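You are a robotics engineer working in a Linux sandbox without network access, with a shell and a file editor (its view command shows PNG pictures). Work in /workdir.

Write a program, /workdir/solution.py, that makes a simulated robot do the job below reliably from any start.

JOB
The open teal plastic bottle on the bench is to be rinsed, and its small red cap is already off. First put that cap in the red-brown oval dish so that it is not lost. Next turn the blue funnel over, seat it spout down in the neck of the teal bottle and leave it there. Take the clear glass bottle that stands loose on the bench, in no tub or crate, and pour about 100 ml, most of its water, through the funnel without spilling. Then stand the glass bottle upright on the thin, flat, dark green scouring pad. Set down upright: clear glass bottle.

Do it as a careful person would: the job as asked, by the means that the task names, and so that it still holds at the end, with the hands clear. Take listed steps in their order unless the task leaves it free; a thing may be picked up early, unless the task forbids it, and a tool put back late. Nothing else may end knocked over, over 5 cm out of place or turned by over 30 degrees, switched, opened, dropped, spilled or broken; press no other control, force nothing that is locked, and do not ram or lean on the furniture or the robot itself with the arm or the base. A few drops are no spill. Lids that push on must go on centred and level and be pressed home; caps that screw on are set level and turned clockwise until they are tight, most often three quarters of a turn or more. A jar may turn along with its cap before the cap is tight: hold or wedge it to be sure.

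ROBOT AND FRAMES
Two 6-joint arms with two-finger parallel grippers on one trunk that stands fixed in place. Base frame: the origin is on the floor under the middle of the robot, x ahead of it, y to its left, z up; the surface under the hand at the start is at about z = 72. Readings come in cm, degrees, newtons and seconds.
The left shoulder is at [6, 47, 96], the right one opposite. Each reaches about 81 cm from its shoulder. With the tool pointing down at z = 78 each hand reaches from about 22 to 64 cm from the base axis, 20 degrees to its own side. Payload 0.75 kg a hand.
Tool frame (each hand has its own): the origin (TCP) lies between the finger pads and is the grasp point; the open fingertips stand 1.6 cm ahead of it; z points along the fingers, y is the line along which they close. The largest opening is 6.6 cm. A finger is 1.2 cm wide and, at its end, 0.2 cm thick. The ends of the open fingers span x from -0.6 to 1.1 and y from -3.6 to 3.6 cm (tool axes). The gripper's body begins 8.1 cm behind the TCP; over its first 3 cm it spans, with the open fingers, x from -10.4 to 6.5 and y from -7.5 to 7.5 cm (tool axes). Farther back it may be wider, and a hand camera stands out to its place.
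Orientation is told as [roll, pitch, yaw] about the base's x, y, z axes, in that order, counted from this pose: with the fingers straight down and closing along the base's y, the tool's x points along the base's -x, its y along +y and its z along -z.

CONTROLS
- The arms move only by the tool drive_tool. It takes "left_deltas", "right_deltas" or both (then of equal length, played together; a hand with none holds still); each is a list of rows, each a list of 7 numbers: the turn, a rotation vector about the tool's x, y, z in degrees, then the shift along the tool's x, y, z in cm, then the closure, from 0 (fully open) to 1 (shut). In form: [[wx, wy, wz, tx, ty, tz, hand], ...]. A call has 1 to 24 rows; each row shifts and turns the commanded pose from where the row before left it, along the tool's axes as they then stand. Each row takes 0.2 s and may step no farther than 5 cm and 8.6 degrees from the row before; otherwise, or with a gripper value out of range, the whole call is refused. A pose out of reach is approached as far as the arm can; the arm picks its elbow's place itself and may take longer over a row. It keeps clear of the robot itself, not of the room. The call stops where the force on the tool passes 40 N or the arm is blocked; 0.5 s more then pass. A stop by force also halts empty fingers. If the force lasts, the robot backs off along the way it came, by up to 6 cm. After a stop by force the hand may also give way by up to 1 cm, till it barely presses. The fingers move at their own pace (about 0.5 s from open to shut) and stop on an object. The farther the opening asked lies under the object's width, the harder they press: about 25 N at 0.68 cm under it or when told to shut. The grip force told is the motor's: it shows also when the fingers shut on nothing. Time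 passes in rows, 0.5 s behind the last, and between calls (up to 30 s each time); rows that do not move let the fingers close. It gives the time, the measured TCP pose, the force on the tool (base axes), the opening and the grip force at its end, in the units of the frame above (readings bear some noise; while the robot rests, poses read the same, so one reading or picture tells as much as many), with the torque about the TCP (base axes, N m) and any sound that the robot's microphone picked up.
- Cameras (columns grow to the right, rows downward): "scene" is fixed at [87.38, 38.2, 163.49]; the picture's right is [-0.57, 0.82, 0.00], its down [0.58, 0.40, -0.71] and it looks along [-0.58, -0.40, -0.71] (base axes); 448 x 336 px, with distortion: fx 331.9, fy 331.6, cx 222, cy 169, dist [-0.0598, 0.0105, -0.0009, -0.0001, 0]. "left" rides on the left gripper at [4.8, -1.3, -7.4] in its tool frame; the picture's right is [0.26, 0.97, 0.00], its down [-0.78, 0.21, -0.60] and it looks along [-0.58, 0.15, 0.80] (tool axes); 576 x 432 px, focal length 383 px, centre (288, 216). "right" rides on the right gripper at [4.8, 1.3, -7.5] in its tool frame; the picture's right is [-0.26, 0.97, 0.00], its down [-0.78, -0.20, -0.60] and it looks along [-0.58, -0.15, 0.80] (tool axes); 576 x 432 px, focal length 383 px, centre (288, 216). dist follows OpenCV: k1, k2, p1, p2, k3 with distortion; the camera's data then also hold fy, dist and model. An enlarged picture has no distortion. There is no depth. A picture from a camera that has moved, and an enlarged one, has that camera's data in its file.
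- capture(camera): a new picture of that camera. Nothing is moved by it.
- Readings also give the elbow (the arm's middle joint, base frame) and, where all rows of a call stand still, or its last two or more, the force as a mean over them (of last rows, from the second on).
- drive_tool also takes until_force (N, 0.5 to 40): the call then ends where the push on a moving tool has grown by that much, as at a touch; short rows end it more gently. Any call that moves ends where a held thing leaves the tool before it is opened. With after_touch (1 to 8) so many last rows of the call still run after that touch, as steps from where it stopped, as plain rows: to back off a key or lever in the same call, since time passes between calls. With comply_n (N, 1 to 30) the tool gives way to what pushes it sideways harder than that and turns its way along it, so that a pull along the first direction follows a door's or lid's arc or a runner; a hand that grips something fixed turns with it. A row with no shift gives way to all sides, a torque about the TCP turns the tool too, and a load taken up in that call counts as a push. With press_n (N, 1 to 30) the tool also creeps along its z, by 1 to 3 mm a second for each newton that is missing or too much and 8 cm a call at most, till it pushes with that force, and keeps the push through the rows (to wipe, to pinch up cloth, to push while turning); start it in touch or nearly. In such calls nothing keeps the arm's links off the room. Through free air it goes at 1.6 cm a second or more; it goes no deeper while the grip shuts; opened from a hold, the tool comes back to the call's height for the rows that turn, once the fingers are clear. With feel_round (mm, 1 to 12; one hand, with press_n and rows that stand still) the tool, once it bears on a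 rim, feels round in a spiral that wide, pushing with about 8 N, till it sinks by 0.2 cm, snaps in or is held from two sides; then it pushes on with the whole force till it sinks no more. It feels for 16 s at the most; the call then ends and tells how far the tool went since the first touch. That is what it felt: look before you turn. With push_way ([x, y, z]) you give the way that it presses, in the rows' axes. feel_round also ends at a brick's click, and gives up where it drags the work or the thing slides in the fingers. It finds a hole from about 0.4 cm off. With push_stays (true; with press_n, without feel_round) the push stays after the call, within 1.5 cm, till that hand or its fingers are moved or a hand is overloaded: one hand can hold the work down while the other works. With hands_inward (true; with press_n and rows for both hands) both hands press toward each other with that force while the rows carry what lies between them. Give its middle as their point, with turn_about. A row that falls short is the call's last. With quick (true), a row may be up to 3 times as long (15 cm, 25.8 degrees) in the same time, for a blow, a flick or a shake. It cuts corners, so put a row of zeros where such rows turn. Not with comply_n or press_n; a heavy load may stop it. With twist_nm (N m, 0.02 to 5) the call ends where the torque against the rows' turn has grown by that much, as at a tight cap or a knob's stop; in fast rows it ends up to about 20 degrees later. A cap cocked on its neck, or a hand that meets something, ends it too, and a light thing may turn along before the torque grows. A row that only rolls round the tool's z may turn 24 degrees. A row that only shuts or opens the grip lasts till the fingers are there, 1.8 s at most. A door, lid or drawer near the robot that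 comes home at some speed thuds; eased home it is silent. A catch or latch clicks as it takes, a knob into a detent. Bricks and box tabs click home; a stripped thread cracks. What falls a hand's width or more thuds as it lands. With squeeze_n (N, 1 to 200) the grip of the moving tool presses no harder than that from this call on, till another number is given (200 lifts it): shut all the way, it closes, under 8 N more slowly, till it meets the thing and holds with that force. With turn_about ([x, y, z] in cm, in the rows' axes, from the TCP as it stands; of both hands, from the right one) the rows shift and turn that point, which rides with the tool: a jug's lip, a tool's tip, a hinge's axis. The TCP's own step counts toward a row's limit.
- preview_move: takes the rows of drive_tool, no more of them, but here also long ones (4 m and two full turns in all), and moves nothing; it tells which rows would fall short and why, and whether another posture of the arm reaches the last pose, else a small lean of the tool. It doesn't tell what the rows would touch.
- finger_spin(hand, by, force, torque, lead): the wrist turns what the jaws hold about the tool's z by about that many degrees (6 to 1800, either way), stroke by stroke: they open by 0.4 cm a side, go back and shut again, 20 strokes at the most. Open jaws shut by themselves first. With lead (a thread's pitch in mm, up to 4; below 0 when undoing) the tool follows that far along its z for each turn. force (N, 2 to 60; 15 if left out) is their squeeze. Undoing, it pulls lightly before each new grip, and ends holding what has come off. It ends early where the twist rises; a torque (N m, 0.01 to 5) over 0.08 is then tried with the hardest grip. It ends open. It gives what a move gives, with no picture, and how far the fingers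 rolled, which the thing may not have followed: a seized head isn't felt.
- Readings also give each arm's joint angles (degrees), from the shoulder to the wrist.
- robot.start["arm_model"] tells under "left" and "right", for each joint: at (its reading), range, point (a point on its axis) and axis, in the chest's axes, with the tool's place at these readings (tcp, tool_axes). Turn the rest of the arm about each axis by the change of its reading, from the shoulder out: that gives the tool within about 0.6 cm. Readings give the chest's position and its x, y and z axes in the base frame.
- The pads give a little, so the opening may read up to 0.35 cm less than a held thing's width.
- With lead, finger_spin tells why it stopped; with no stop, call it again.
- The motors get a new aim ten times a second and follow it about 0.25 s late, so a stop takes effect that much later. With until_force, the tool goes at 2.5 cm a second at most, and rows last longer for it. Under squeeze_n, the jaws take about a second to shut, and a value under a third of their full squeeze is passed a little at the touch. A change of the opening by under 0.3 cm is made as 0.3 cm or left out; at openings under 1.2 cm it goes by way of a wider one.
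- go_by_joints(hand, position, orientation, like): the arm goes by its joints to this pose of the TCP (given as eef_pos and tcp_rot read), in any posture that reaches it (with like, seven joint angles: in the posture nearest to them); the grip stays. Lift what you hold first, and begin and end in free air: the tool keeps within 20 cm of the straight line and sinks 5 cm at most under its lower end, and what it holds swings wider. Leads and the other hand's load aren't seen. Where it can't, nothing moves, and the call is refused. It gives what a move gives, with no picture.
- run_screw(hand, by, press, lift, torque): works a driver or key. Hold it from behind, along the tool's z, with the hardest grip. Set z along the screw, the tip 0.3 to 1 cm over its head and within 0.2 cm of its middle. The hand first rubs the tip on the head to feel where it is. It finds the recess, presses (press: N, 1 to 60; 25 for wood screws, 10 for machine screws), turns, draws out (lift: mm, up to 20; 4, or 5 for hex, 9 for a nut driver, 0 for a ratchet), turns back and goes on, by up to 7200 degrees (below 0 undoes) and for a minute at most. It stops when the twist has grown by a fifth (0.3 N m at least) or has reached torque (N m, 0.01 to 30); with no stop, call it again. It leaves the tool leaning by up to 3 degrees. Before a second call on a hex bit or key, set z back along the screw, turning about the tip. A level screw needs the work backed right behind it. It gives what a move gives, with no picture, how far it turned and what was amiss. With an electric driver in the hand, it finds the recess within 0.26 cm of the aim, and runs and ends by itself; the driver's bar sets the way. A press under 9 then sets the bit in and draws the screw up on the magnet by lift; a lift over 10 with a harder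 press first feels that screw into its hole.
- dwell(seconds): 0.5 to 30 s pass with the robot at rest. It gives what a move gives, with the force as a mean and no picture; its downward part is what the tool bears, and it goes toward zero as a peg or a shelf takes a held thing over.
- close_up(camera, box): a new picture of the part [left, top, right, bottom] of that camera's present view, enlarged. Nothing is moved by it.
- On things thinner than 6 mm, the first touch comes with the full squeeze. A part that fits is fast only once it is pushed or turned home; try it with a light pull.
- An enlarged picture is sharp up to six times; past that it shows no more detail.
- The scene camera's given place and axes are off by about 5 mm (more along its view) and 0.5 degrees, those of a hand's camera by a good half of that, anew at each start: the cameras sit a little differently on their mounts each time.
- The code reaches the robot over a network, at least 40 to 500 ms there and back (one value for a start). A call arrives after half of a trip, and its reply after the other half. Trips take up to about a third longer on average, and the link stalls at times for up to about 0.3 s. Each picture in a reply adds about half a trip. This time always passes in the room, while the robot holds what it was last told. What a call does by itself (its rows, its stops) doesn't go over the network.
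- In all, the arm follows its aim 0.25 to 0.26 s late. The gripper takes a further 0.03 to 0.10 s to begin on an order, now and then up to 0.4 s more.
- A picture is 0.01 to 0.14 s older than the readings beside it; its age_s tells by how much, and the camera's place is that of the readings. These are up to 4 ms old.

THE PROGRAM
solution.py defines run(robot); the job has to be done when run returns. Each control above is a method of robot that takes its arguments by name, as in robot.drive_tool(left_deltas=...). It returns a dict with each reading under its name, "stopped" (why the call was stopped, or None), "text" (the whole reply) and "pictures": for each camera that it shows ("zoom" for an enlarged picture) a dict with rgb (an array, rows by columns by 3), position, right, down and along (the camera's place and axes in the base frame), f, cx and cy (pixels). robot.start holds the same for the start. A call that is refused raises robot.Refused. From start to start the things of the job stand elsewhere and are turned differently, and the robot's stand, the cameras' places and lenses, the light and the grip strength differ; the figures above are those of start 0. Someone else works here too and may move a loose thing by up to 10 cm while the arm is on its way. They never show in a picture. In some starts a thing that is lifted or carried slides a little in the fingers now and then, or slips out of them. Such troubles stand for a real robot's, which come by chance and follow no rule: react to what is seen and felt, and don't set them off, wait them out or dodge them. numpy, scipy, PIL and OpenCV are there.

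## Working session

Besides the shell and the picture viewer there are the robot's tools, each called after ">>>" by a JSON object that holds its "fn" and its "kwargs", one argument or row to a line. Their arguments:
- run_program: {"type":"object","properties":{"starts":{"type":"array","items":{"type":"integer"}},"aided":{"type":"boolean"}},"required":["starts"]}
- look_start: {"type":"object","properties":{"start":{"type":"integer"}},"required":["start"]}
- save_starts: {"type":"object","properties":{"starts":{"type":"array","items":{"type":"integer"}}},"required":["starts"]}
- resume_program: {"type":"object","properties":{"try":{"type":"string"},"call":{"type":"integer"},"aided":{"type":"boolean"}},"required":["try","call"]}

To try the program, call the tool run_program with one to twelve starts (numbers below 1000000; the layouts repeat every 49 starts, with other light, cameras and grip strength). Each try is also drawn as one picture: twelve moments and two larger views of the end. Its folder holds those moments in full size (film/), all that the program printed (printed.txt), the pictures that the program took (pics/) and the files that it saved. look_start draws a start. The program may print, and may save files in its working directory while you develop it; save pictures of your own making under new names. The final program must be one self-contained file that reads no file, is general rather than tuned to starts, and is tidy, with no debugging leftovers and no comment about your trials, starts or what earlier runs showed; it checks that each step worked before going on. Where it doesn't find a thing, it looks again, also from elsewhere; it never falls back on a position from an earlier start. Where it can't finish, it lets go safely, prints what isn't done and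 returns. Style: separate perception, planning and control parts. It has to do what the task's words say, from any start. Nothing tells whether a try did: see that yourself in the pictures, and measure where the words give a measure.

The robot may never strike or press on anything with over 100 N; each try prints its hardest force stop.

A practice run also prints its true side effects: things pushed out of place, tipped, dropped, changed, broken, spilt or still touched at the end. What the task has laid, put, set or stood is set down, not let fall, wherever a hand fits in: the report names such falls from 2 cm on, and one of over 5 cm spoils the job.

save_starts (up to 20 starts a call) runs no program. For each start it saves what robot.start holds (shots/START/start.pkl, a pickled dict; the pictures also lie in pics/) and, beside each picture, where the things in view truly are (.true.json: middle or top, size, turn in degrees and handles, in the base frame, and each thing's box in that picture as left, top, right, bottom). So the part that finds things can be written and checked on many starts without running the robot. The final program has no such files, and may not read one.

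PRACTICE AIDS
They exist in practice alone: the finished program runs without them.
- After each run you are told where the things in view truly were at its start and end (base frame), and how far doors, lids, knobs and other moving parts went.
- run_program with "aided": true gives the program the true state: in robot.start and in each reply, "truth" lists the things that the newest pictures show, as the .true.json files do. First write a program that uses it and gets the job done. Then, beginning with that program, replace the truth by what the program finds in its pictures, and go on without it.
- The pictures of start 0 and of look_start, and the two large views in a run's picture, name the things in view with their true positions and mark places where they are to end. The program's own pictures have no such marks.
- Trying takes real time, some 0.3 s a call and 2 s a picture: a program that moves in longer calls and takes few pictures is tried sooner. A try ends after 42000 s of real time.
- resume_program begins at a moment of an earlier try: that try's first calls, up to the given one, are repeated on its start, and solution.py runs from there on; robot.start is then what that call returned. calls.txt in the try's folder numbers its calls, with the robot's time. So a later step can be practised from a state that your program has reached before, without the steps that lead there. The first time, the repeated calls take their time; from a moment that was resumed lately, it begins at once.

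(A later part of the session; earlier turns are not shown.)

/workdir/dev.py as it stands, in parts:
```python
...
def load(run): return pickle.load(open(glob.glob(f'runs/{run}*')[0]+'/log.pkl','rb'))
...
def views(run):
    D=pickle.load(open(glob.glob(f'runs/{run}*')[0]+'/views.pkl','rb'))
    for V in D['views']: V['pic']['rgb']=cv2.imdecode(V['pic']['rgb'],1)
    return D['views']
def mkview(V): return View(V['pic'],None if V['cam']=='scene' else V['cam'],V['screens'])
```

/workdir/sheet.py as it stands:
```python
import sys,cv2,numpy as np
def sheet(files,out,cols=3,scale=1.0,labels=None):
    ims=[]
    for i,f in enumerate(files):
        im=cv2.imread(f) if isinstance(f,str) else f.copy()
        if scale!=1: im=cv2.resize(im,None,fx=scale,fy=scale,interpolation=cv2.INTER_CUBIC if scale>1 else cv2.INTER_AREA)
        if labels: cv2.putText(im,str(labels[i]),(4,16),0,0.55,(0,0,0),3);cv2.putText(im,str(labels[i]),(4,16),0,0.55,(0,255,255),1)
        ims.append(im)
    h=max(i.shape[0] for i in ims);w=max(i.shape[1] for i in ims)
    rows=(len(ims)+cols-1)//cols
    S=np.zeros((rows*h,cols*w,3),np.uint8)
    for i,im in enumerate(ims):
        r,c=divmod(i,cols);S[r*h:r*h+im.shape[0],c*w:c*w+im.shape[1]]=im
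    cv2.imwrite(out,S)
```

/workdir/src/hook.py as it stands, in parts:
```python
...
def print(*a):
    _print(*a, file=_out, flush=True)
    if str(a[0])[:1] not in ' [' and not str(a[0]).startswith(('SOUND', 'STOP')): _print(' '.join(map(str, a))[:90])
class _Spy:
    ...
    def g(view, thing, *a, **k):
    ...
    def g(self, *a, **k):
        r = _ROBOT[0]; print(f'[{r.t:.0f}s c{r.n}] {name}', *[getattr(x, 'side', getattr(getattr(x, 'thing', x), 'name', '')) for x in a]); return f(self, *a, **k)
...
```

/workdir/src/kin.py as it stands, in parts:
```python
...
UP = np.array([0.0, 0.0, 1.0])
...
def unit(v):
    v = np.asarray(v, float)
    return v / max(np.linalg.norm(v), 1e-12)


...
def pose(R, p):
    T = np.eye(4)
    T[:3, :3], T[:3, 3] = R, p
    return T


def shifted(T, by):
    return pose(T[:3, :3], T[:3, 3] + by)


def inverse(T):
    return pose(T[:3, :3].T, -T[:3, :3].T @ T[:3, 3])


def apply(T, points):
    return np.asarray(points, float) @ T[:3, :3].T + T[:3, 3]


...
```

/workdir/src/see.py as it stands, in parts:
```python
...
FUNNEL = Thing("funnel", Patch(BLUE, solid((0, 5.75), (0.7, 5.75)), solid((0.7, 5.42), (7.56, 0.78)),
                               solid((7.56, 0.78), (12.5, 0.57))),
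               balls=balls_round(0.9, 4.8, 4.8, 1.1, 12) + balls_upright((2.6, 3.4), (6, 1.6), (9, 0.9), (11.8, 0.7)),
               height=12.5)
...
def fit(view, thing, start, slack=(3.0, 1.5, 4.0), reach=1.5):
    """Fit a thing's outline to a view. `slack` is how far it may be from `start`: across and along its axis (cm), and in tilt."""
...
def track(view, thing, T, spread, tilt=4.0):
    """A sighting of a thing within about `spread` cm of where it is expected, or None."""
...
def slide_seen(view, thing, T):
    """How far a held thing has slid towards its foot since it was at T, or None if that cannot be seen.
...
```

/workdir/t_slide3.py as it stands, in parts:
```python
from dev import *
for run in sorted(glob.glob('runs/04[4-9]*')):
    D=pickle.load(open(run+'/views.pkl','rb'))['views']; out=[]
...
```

View /workdir/tmp/a.png

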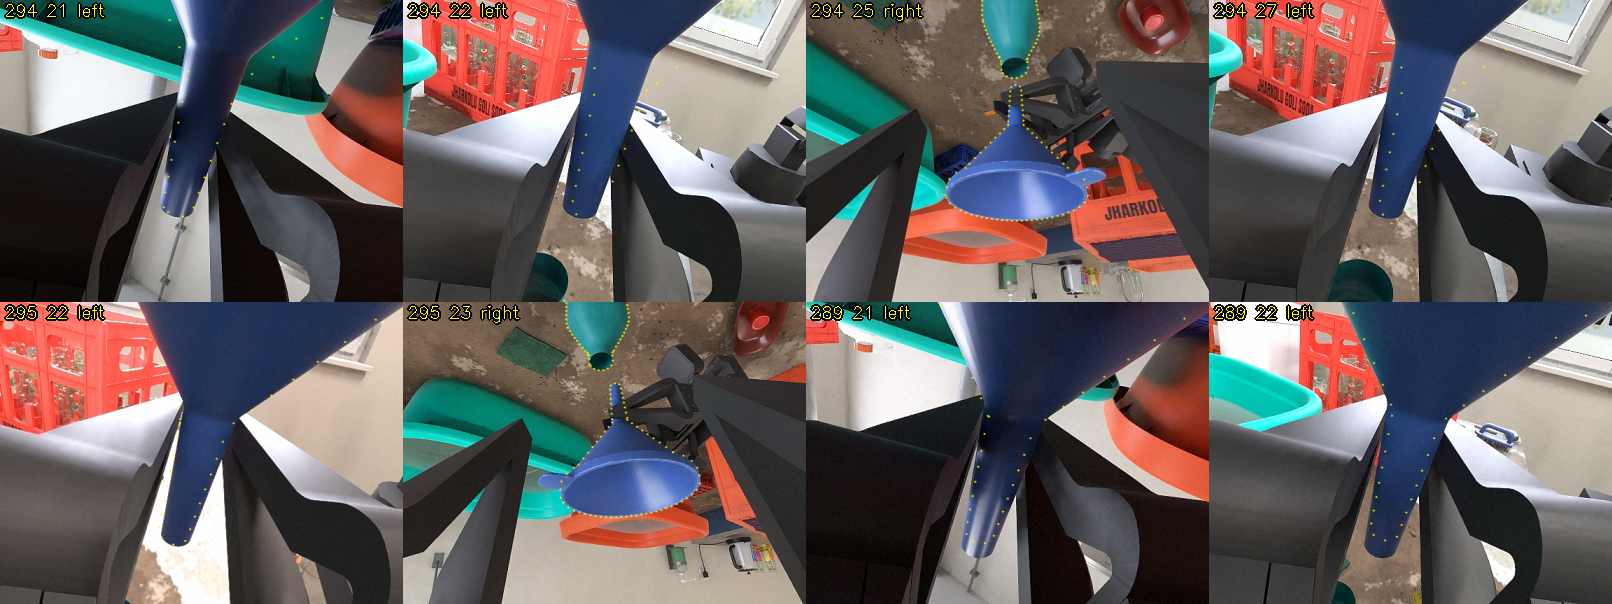

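```bash
cd /workdir && cat > t_slide4.py <<'E'
from dev import *
import time
for run in sorted(glob.glob('runs/04[4-9]*')):
    D=pickle.load(open(run+'/views.pkl','rb'))['views']; out=[]
    E=[V for V in D if V['seen'] and V['seen'][0][0]=='hand' and V['seen'][0][1]=='funnel']
    for V in E[:2]+E[2:][-1:]:
        V['pic']['rgb']=cv2.imdecode(V['pic']['rgb'],1); v=mkview(V); T=V['seen'][0][4]
        h=inverse(V['hold'])[2,3]; T=T@pose(np.eye(3),(h-8.7)*UP)
        s=slide_seen(v,FUNNEL,T); tip=apply(T,(12.5-s)*UP); T1=T@pose(np.eye(3),-s*UP); ray=unit(tip-v.eye)
        F=[fit(v,FUNNEL,shifted(T1,d*ray),(0.6,0.6,5.0),0.4) for d in (0.7,0,-0.7,-1.4)]
        f=max(F,key=lambda a:a.support); g=apply(inverse(f.T),V['T'][:3,3])
        t=track(v,FUNNEL,T,2.0); 
        out.append(f"gap {V['gap']:.2f} tip {8.7+s:.1f} cor {8.7+s-2.2*(V['gap']-1.62):.1f} fit {g[2]:.1f} d{g[0]:.1f} ({f.support:.2f}) tr "+('None' if t is None else f"{apply(inverse(t.T),V['T'][:3,3])[2]:.1f}({t.support:.2f})")+' |')
    print(run[5:].replace('start',''),*out)
E
python t_slide4.py
```

```text
044_276 gap 1.76 tip 9.2 cor 8.9 fit 10.0 d1.2 (0.77) tr 9.7(0.73) | gap 1.76 tip 9.0 cor 8.7 fit 9.1 d0.1 (0.62) tr 9.0(0.64) |
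044_285 gap 1.52 tip 8.4 cor 8.6 fit 8.8 d-0.1 (0.83) tr 8.6(0.83) | gap 1.52 tip 8.4 cor 8.6 fit 8.8 d-0.1 (0.67) tr 8.7(0.83) | gap 1.52 tip 8.6 cor 8.8 fit 8.4 d-0.5 (1.00) tr 8.4(0.93) |
044_286 gap 1.70 tip 8.9 cor 8.7 fit 9.5 d1.2 (0.92) tr 8.7(0.75) | gap 1.55 tip 8.5 cor 8.7 fit 8.4 d-0.6 (0.85) tr 8.7(0.91) |
044_288 gap 1.73 tip 8.7 cor 8.5 fit 8.5 d-0.6 (0.88) tr 8.5(0.88) | gap 1.70 tip 8.7 cor 8.5 fit 8.6 d-0.6 (0.69) tr 8.7(0.75) | gap 1.43 tip 8.4 cor 8.8 fit 8.1 d-0.5 (0.00) tr 8.6(0.73) |
044_289 gap 1.19 tip 7.5 cor 8.5 fit 7.1 d-0.4 (0.00) tr None | gap 1.19 tip 7.5 cor 8.4 fit 7.0 d-0.4 (0.00) tr None |
044_291 gap 1.76 tip 9.1 cor 8.8 fit 8.8 d-0.3 (1.00) tr 9.0(1.00) | gap 1.76 tip 9.1 cor 8.8 fit 9.6 d1.4 (0.91) tr 9.2(0.92) |
044_292 gap 1.71 tip 9.2 cor 9.0 fit 9.2 d0.1 (0.81) tr 9.2(0.81) | gap 1.71 tip 9.0 cor 8.8 fit 8.7 d-0.5 (0.87) tr 8.9(1.00) | gap 1.71 tip 9.1 cor 8.9 fit 9.3 d0.6 (1.00) tr 8.9(0.93) |
044_293 gap 1.50 tip 8.2 cor 8.5 fit 8.7 d-0.2 (0.92) tr 8.6(0.93) | gap 1.50 tip 8.2 cor 8.4 fit 9.0 d1.1 (1.09) tr 8.7(1.00) |
045_294 gap 1.26 tip 9.6 cor 10.4 fit 9.2 d-0.5 (0.00) tr 10.2(0.90) | gap 1.23 tip 9.4 cor 10.3 fit 10.5 d1.4 (1.00) tr None | gap 1.54 tip 8.1 cor 8.3 fit 8.6 d0.6 (1.10) tr 8.4(0.92) |
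045_295 gap 1.56 tip 8.5 cor 8.6 fit 8.7 d-0.0 (0.67) tr 8.9(0.77) | gap 1.56 tip 8.3 cor 8.4 fit 8.3 d-0.5 (1.00) tr 9.0(1.08) |
045_296 gap 1.72 tip 8.5 cor 8.3 fit 8.9 d0.6 (1.00) tr 8.6(1.00) | gap 1.72 tip 8.5 cor 8.3 fit 8.9 d0.5 (0.92) tr 8.5(0.87) |
045_297 gap 1.46 tip 8.4 cor 8.8 fit 9.3 d1.0 (0.73) tr 8.7(0.75) | gap 1.46 tip 8.2 cor 8.6 fit 8.7 d0.5 (1.00) tr 8.7(1.10) |
045_298 gap 1.77 tip 8.8 cor 8.5 fit 8.4 d-0.5 (0.88) tr 9.0(0.92) | gap 1.77 tip 8.7 cor 8.4 fit 9.3 d1.2 (1.00) tr 8.7(1.00) |
045_299 gap 1.65 tip 9.2 cor 9.1 fit 8.9 d0.0 (1.00) tr 9.0(1.00) | gap 1.65 tip 9.1 cor 9.1 fit 8.8 d0.0 (0.78) tr 8.5(0.86) |
045_300 gap 1.42 tip 8.3 cor 8.8 fit 8.6 d0.2 (0.75) tr 8.6(0.70) | gap 1.42 tip 8.0 cor 8.5 fit 7.8 d-0.5 (0.80) tr 8.4(1.00) |
045_301 gap 1.52 tip 8.6 cor 8.8 fit 8.6 d-0.6 (0.00) tr None | gap 1.52 tip 8.6 cor 8.8 fit 8.7 d0.1 (0.92) tr 8.7(0.92) |
045_302 gap 1.74 tip 8.8 cor 8.6 fit 9.5 d1.3 (1.00) tr 9.1(1.00) | gap 1.73 tip 8.8 cor 8.6 fit 8.9 d0.1 (1.00) tr 9.0(1.00) |
045_303 gap 1.40 tip 8.1 cor 8.6 fit 8.8 d0.4 (0.73) tr 8.7(0.67) | gap 1.36 tip 8.1 cor 8.6 fit 8.1 d-0.6 (0.93) tr 8.3(0.92) |
045_304 gap 1.60 tip 8.8 cor 8.8 fit 8.6 d-0.6 (1.00) tr 8.9(1.00) | gap 1.54 tip 8.6 cor 8.8 fit 9.1 d0.5 (1.00) tr 8.9(0.93) | gap 1.54 tip 8.5 cor 8.7 fit 9.0 d0.5 (0.92) tr 8.8(0.85) |
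045_305 gap 1.78 tip 8.8 cor 8.4 fit 8.6 d-0.6 (0.83) tr 9.1(1.00) | gap 1.78 tip 8.8 cor 8.5 fit 8.5 d-0.6 (0.94) tr 8.7(0.93) |
```

```bash
cd /workdir && wc -l src/*.py && ls old runs | tail -60
```

```text
   148 src/arm.py
    77 src/cam.py
    32 src/e1.py
    22 src/e2.py
    32 src/e3.py
    54 src/e4.py
    14 src/e5.py
    13 src/e6.py
    18 src/e7.py
    21 src/e8.py
    23 src/e9.py
    31 src/exp2.py
    61 src/exp_common.py
    71 src/fit0.py
    29 src/g1.py
   102 src/hook.py
   400 src/job.py
   113 src/kin.py
   163 src/look.py
   329 src/plan.py
   337 src/see.py
    70 src/water.py
    87 src/ways.py
    24 src/x1.py
  2271 total
039_start101
039_start102
039_start105
039_start116
039_start127
039_start138
040_start101
040_start127
041_start101
041_start102
041_start109
041_start127
041_start138
041_start59
041_start60
041_start94
042_start215
042_start216
042_start217
042_start218
042_start220
042_start221
042_start222
042_start223
042_start224
042_start225
042_start226
042_start230
043_start276
043_start277
043_start278
043_start279
043_start280
043_start281
043_start282
043_start283
043_start284
043_start286
043_start287
043_start288
044_start276
044_start285
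044_start286
044_start288
044_start289
044_start291
044_start292
044_start293
045_start294
045_start295
045_start296
045_start297
045_start298
045_start299
045_start300
045_start301
045_start302
045_start303
045_start304
045_start305
```

```bash
cd /workdir && cat src/job.py
```

```text
class Job(Station):
    """The four steps, and the handling that they share. A step may be begun anew at any point."""

    TO_POUR = 100.0

    def __init__(self, robot):
        super().__init__(robot)
        self.taken = {}  # how each thing was last seen before it was taken up
        self.put_by = {}  # which arm has left a thing at its goal
        self.insertions = 0  # how often the spout has been lowered towards the neck
        self.gauge, self.water_left, self.water_wanted = Gauge(), None, None

    def close_in(self, arm, thing, grip, stations, leeway):
        """Approach in steps, each aimed by a new picture; returns the last sighting, or None if one is off by `leeway`."""
        T = self.room.poses[thing]
        for k, (station, spread) in enumerate(zip(stations, (5.0, 1.6, 1.0, 1.0))):
            arm.glide(T @ shifted(grip, station), within=0.25 if k else 0.5)
            seen = track(self.hand_view(arm), thing, T, spread, tilt=2.0 if k else 4.0)
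            if seen is None or distance(seen.T, T)[0] > leeway:
                return None
            T = seen.T
        arm.glide(T @ shifted(grip, stations[-1]))
        arm.glide(T @ grip, speed=0.8, stride=1.6)
        return seen

    def pick(self, arm, errand):
        """Take up a thing, with a grip that suits its errand, and lift it."""
        thing = errand.thing
        for attempt in range(5):
            self.inspect(arm, thing)
            chosen = self.go(arm, lambda: self.planner[arm].plan_pick(errand))
            if chosen is None:
                raise Missed(f"there is no way to take the {thing.name} to the {errand.target.name}")
            outside = arm.pose
            seen = self.close_in(arm, thing, *chosen, 7.0 if attempt else 4.0)
            if seen:
                arm.set_opening(0, squeeze_n=errand.squeeze)
                arm.wait(0.4)
                if errand.widths[0] < arm.gap < errand.widths[1]:
                    arm.load, arm.hold, arm.width = thing, centred(inverse(arm.pose) @ seen.T), arm.gap
                    self.taken[thing] = seen
                    self.standing.remove(thing)
                    arm.shift(7 * UP, speed=0.6)
                    return
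                arm.set_opening(Arm.OPENING)
            arm.glide(outside, within=1.0)
            if attempt:
                errand = errand._replace(grips=[(cost + 4 * (distance(grip, chosen[0])[1] < 25), grip, stations)
                                                for cost, grip, stations in errand.grips])
        raise Failed(f"the {thing.name} could not be picked up")

    def check_hold(self, arm, errand):
        """Look at the load, and if it has slid too far for its errand, stand it down to be taken anew."""
        self.look_at_load(arm)
        if arm.grip_height > errand.highest:
            self.put_back(arm)
            raise Missed(f"the {errand.thing.name} has slid in the fingers")

    def fetch(self, errand):
        """Get a thing into a hand that can bring it to its goal; returns that arm."""
        takers = [getattr(self, side) for side in errand.sides]
        for _ in range(4):
            for arm in self.other:
                self.rest(arm)
            holder = next((arm for arm in self.other if arm.load), None)
            if holder:
                self.check_hold(holder, errand)
            if holder in takers and self.planner[holder].plan_carry(errand):
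                return holder
            plans = {arm: None if holder else self.planner[arm].plan_pick(errand) for arm in takers}
            costs = {arm: plans[arm].cost + 3 * rank for rank, arm in enumerate(takers) if plans[arm]}
            if costs:
                self.pick(min(costs, key=costs.get), errand)
            else:
                self.hand_over(errand, holder, takers)
        raise Failed(f"the {errand.thing.name} cannot be brought to the {errand.target.name}")

    def hand_over(self, errand, holder, takers):
        """Stand a thing that no hand can bring to its goal from where it is on a free spot from where one can."""
        for play, place, giver in product((3.0, 0.0), self.room.free_spots(errand.thing), [holder] if holder else self.other):
            move = errand._replace(grips=errand.grips + errand.far_grips, ways=setting_ways(0), skip=[],
                                   goal=apply(inverse(self.room.poses[errand.target]), place))
            plan = self.planner[giver].plan_carry(move) if holder else self.planner[giver].plan_pick(move)
            landings = place + ring(0, play, count=4 if play else 1)
            if plan and any(all(self.planner[taker].finding(errand.thing, landing).plan_pick(errand) for landing in landings)
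                            for taker in takers):
                if not holder:
                    self.pick(giver, move)
                return self.set_down(giver, place)
        if not holder:
            self.hunt(errand.thing)
        raise Missed(f"there is no way to bring the {errand.thing.name} to the {errand.target.name}")

    def carry(self, arm, errand):
        """Carry the load to the start of the best of its ways; returns that way's label."""
        self.rest(self.other[arm])
        label = self.go(arm, lambda: self.planner[arm].plan_carry(errand), speed=2.0)
        if label is None:
            raise Missed(f"the way to the {errand.target.name} is blocked")
        self.check_hold(arm, errand)
        return label

    def line_up(self, arm, errand, support=0.0):
        """Carry the load to its goal, and have the other hand measure how it lies there.

        Returns the way's label and the sighting of the target, which is to have this `support` if it can."""
        tried = []
        for attempt in range(6):
            place = apply(self.room.poses[errand.target], errand.goal)
            label = self.carry(arm, errand)
            self.observe(arm, errand, tried)
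            offset = self.relate(arm, errand)
            if offset is None:
                self.take_in(self.hand_view(self.other[arm]))
                self.take_in(self.scene_view())
            elif np.linalg.norm(apply(self.room.poses[errand.target], errand.goal) - place) < 6:
                target = offset.pairs[0][1]
                if target.view.hand and target.support > support or attempt > 2:
                    return label, target
        raise Failed(f"the {arm.load.name} cannot be lined up with the {errand.target.name}")

    def let_go(self, arm, *widths):
        """Open the fingers through these widths."""
        self.room.put(arm.load, arm.pose @ arm.hold, 1.0)
        self.put_by[arm.load], arm.load = arm, None
        arm.set_opening(*widths)

    def back_away(self, arm):
        arm.shift(-9 * unit(arm.pose[:3, 2] * [1, 1, 0]), speed=1.0)

    def loose_again(self, thing, doubt=8.0):
        """Reckon with a thing on the bench, somewhere below where it last was."""
        self.room.riders.pop(BOTTLE if thing is FUNNEL else None, None)
        self.room.put(thing, pose(np.eye(3), [*self.room.place(thing)[:2], BENCH]), doubt)
        self.standing.append(thing)
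        del self.put_by[thing]

    def set_down(self, arm, place):
        """Stand the load at a place on the bench or, if there is no way there, on a free spot."""
        thing, planner = arm.load, self.planner[arm]
        self.rest(self.other[arm])
        _, T = self.look_at_load(arm)
        if lean(T) > 10 or np.linalg.norm((T[:3, 3] - place) * [1, 1, 0.15]) > 3:
            for place in (place, *self.room.free_spots(thing)):
                if self.go(arm, lambda: planner.choose(planner.placings(place, setting_ways(0))), speed=2.0) is not None:
                    break
            else:
                raise Failed(f"there is no safe place for the {thing.name}")
            _, T = self.look_at_load(arm)
        arm.lower(pose(turn_onto(T[:3, 2], UP) @ T[:3, :3], place - 4 * UP) @ inverse(arm.hold))
        self.let_go(arm, *np.linspace(arm.gap + 0.4, Arm.OPENING, 4))
        self.loose_again(thing, 2.0)
        arm.shift(-9 * arm.pose[:3, 2], speed=1.0)

    def put_back(self, arm):
        """Stand the load, if there is one, where it was taken from."""
        if arm.load:
            self.set_down(arm, np.r_[self.taken[arm.load].T[:2, 3], BENCH])

    def cap_into_dish(self):
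        """Set the cap down on the floor of the dish, and see that it is there."""
        if CAP not in self.put_by:
            if CAP in self.standing:
                self.inspect(self.left, DISH)
            arm = self.fetch(CAP_TO_DISH)
            rest = self.carry(arm, CAP_TO_DISH)
            dish = track(self.hand_view(arm, past_load=True), DISH, self.room.poses[DISH], 3.0)
            if dish is None or distance(dish.T, self.room.poses[DISH])[0] > 4:
                self.inspect(arm, DISH)
                raise Missed("the dish is not where it was")
            arm.glide(shifted(rest, dish.T[:3, 3] + 3 * UP) @ inverse(arm.hold), within=0.4)
            arm.glide(shifted(rest, dish.T[:3, 3]) @ inverse(arm.hold), speed=0.8, within=0.4)
            self.let_go(arm, 4.2, 5.0)
            arm.shift(10 * UP)
            arm.set_opening(Arm.OPENING)
        arm, tried = self.put_by[CAP], []
        for _ in range(4):
            view = self.hand_view(arm)
            dish = track(view, DISH, self.room.poses[DISH], 3.0)
            if dish and cap_in_dish(view, dish.T):
                return
            self.aim(arm, [self.room.place(DISH)], 24, 100, [DISH], tried)
        self.loose_again(CAP)
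        raise Missed("the cap cannot be seen in the dish")

    def centre_spout(self, arm, untouched):
        """Bring the funnel upright and its tip over the neck; returns the offset that is left.

        `untouched` is a sighting of the teal bottle from before, against which any tilt of it shows."""
        straighten = np.eye(3)
        for _ in range(6):
            tip, neck = apply(arm.pose @ arm.hold, TIP), apply(self.room.poses[BOTTLE], NECK)
            arm.glide(pose(straighten, neck + 3.5 * UP - straighten @ tip) @ arm.pose, speed=0.8, within=0.15)
            offset = self.relate(arm, FUNNEL_TO_NECK)
            if offset is None:
                break
            funnel, bottle = offset.pairs[0]
            if all(s.view.hand and s.support > 0.7 for s in (untouched, bottle)) and lean(inverse(untouched.T) @ bottle.T) > 2.7:
                arm.shift(5 * UP, speed=0.8)
                self.put_back(arm)
                raise Missed("the teal bottle has been touched")
            straighten = turn_onto(-funnel.T[:3, 2], bottle.T[:3, 2])
            if np.hypot(*offset.vector[:2]) < 0.5 and lean(straighten) < 5:
                return offset
        raise Missed("the funnel's spout is not over the neck")

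    def insert_spout(self, arm, untouched):
        """Lower the spout into the neck. One view alone tells depth too poorly for that, so others are added as needed."""
        observer, offset = self.other[arm], self.centre_spout(arm, untouched)
        tried = [observer.pose]

        def with_new_view():
            return self.relate(arm, FUNNEL_TO_NECK, [seen.view for seen, _ in offset.pairs]) or offset

        while len(tried) < 4 and (parallax(offset) < 30 or len(tried) <= self.insertions):
            if not self.observe(arm, FUNNEL_TO_NECK, tried, 18):
                break
            offset = with_new_view()
        if len(tried) > 1 and self.visit(observer, [(0, tried[:1], True)]):
            offset = with_new_view()
        above, (funnel, bottle) = arm.pose, offset.pairs[0]
        self.insertions += 1
        arm.glide(shifted(above, offset.vector + 2.8 * UP), speed=0.5, within=0.15)
        sunk = arm.sink(shifted(above, offset.vector + 0.2 * UP)) < 0.8
        went = (arm.pose - above)[:3, 3]
        if not (sunk and self.seen_again(FUNNEL, funnel, 0.85, went) and self.seen_again(BOTTLE, bottle, 1.5)):
            arm.glide(shifted(above, 2 * UP), speed=0.6, within=1.0)
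            raise Missed("the funnel's spout has not gone into the neck")

    def seat_funnel(self):
        """Turn the funnel over and let it slide into the neck between the opening fingers, and see that it sits there."""
        if FUNNEL not in self.put_by:
            arm = self.fetch(FUNNEL_TO_NECK)
            _, bottle = self.line_up(arm, FUNNEL_TO_NECK, 0.8)
            self.insert_spout(arm, bottle)
            self.let_go(arm, *np.arange(arm.gap + 0.4, 4.8, 0.35))
            arm.shift(-1.5 * UP, speed=0.5)
            arm.set_opening(*np.linspace(5.0, Arm.OPENING, 5))
            self.back_away(arm)
        self.room.seat(FUNNEL, BOTTLE, SEAT)
        self.rest(self.put_by[FUNNEL])
        observer, tried = self.other[self.put_by[FUNNEL]], []
        for _ in range(3):
            found = self.measure(observer, (FUNNEL, self.room.poses[FUNNEL], TIP), (BOTTLE, self.room.poses[BOTTLE], NECK))
            if found and np.hypot(*found.vector[:2]) < 1.5 and found.vector[2] > 2.0:
                return
            self.aim(observer, [self.room.place(FUNNEL), self.room.place(FUNNEL) - 16 * UP], 35, 60, [BOTTLE, FUNNEL], tried)
        self.loose_again(FUNNEL)
        raise Missed("the funnel cannot be seen in the neck")

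    def tip(self, yaw, tilt, roll=0.0, within=1.0):
        """Tip the glass bottle over the funnel to a true tilt."""
        arm, back = self.right, turn([1, 0, 0], self.gauge.misread)
        as_read = shifted(tipped(yaw, tilt), self.room.place(FUNNEL)) @ pose(back, GLASS_GRIP - back @ GLASS_GRIP)
        arm.glide(rolled(as_read, roll) @ inverse(arm.hold), within=within, stride=8)

    def tip_back(self, yaw):
        for tilt in (76, 60, 30, 0):
            if tilt < lean(self.right.pose @ self.right.hold):
                self.tip(yaw, tilt)

    def watch_glass(self, yaw):
        """Look at the tipped glass bottle. If it has slid too far for pouring, stand it down to be taken anew."""
        look = self.look_at_load(self.right)
        if self.right.grip_height > GLASS_TO_FUNNEL.highest:
            self.tip_back(yaw)
            self.put_back(self.right)
            raise Missed("the glass bottle has slid in the fingers")
        return look

    def measure_filling(self, yaw):
        """Tip the glass bottle as far as it goes without pouring, reading its water on the way."""
        looks = []
        for tilt in (38, 46, 54, 62, 68, 74, 78):
            self.tip(yaw, tilt)
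            self.right.wait(1.0)
            looks.append(self.watch_glass(yaw))
        self.water_left = self.gauge.calibrate(self.taken[GLASS], looks, 95, 200)
        if self.water_left is None:
            self.tip_back(yaw)
            raise Missed("the water in the glass bottle cannot be made out")
        self.water_wanted = max(self.water_left - self.TO_POUR, 8.0)

    def read_water(self, yaw, before):
        """The millilitres left, by two views that agree or else by three; None if the water line cannot be seen."""
        readings = []
        for tilt, roll in ((79, -25), (82, -25), (81, -14)):
            self.tip(yaw, tilt, roll)
            self.right.wait(2.0)
            left = self.gauge.read(*self.watch_glass(yaw), max(0.4 * before - 18, 4), before + 12)
            readings += [left] if left else []
            if len(readings) > 1 and np.ptp(readings) < 7:
                break
        return min(np.median(readings), before) if readings else None

    def pour_round(self, yaw, peak):
        """Tip the glass bottle to a peak and back, and see what is left; where that cannot be seen, it is estimated."""
        before = self.water_left
        self.tip(yaw, 84, within=0.4)
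        self.tip(yaw, peak)
        self.water_left -= max(0.6 * (before - self.water_wanted), 8)
        self.right.wait(np.clip((before - self.water_wanted) / 25, 0.6, 2.5))
        self.tip(yaw, 78)
        self.water_left = self.read_water(yaw, before) or self.water_left

    def pour(self):
        """Pour in rounds: a marble in the neck shuts the mouth when the bottle is tipped far, till it is tipped back."""
        yaw, funnel = self.line_up(self.fetch(GLASS_TO_FUNNEL), GLASS_TO_FUNNEL)
        self.tip(yaw, 20)
        if self.water_left is None:
            self.measure_filling(yaw)
        else:
            for tilt in (50, 75):
                self.tip(yaw, tilt)
                self.watch_glass(yaw)
        peak = pouring_tilt(self.water_wanted + 42)
        while self.water_left > self.water_wanted + 5 and peak < 104 and self.seen_again(FUNNEL, funnel, 1.6):
            before = self.water_left
            self.pour_round(yaw, peak)
            stuck = before - self.water_left < 0.3 * (before - self.water_wanted)
            peak += np.clip((self.water_left - self.water_wanted) / 30, 0.3, 1.2) + 0.7 * stuck
        self.tip_back(yaw)
        if self.water_left > self.water_wanted + 12:
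            raise Missed("too little water has come out")
        print(f"About {self.TO_POUR + self.water_wanted - self.water_left:.0f} ml are poured.")

    def stand_glass(self):
        """Lower the glass bottle onto the pad, and see that it stands well within its edges."""
        if GLASS not in self.put_by:
            errand = GLASS_TO_PAD._replace(ways=standing_ways(self.room.poses[PAD][:3, 0]))
            arm = self.fetch(errand)
            rest, _ = self.line_up(arm, errand)

            def at(height):
                return shifted(rest, apply(self.room.poses[PAD], PAD_TOP) + height * UP) @ inverse(arm.hold)

            rise = arm.kin.burden(arm.q, GLASS.mass) < EASY_LIFT - 0.5
            arm.glide(at(4.0), within=0.4, rise=rise)
            self.look_at_load(arm)
            self.relate(arm, errand)
            arm.glide(at(2.0), speed=0.6, within=0.4, rise=rise)
            arm.lower(at(-0.7))
            self.let_go(arm, 5.4, 5.8, 6.2, Arm.OPENING)
            self.back_away(arm)
        arm, tried = self.put_by[GLASS], []
        for observer in (self.other[arm], arm, self.other[arm], arm):
            if tried:
                self.rest(self.other[observer])
                self.aim(observer, [self.room.place(PAD), self.room.place(PAD) + 6 * UP], 30, 75, [GLASS, PAD], tried)
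            tried.append(observer.pose)
            found = self.measure(observer, (GLASS, self.room.poses[GLASS], FOOT), (PAD, self.room.poses[PAD], PAD_TOP))
            if found and np.all(np.abs(found.vector @ found.pairs[0][1].T[:3, :2]) < (3.8, 2.2)):
                self.rest(self.other[arm])
                self.rest(arm)
                return
        self.loose_again(GLASS)
        raise Missed("the glass bottle cannot be seen standing on the pad")

    def recover(self, trouble):
        """Get the hand whose move went wrong into free air, with the glass bottle upright."""
        arm = trouble.arm
        if isinstance(trouble, Dropped):
            thing = arm.load
            self.let_go(arm, Arm.OPENING)
            self.loose_again(thing)
        if arm.load is None:
            arm.set_opening(Arm.OPENING)
            arm.shift(-8 * arm.pose[:3, 2], speed=1.0)
        else:
            right = turn_onto((arm.pose @ arm.hold)[:3, 2], UP) if arm.load is GLASS else np.eye(3)
            arm.glide(pose(right @ arm.pose[:3, :3], arm.pose[:3, 3] + 6 * UP), within=1.0)

    def attempt(self, action, *arguments):
        """Do something, and begin it anew after a mishap; True once it has worked."""
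        for _ in range(7):
            try:
                action(*arguments)
                return True
            except Stopped as trouble:
                print(f"The {trouble.arm.side} arm stopped: {trouble}.")
                with suppress(Stopped, self.robot.Refused):
                    self.recover(trouble)
            except (Missed, self.robot.Refused, ValueError, cv2.error) as trouble:
                print(f"Trying again: {trouble}.")
            except Failed as trouble:
                print(f"Giving up: {trouble}.")
                break
        return False


def run(robot):
    job = Job(robot)
    steps = [(job.survey, "find the things"), (job.cap_into_dish, "put the cap in the dish"),
             (job.seat_funnel, "seat the funnel in the teal bottle"), (job.pour, "pour 100 ml through the funnel"),
             (job.stand_glass, "stand the glass bottle on the pad")]
    while steps and job.attempt(steps[0][0]):
        steps.pop(0)
    for arm in (job.left, job.right):
        job.attempt(job.put_back, arm)
    print("Not done: " + "; ".join(what for _, what in steps) + "." if steps else "The job is done.")
```

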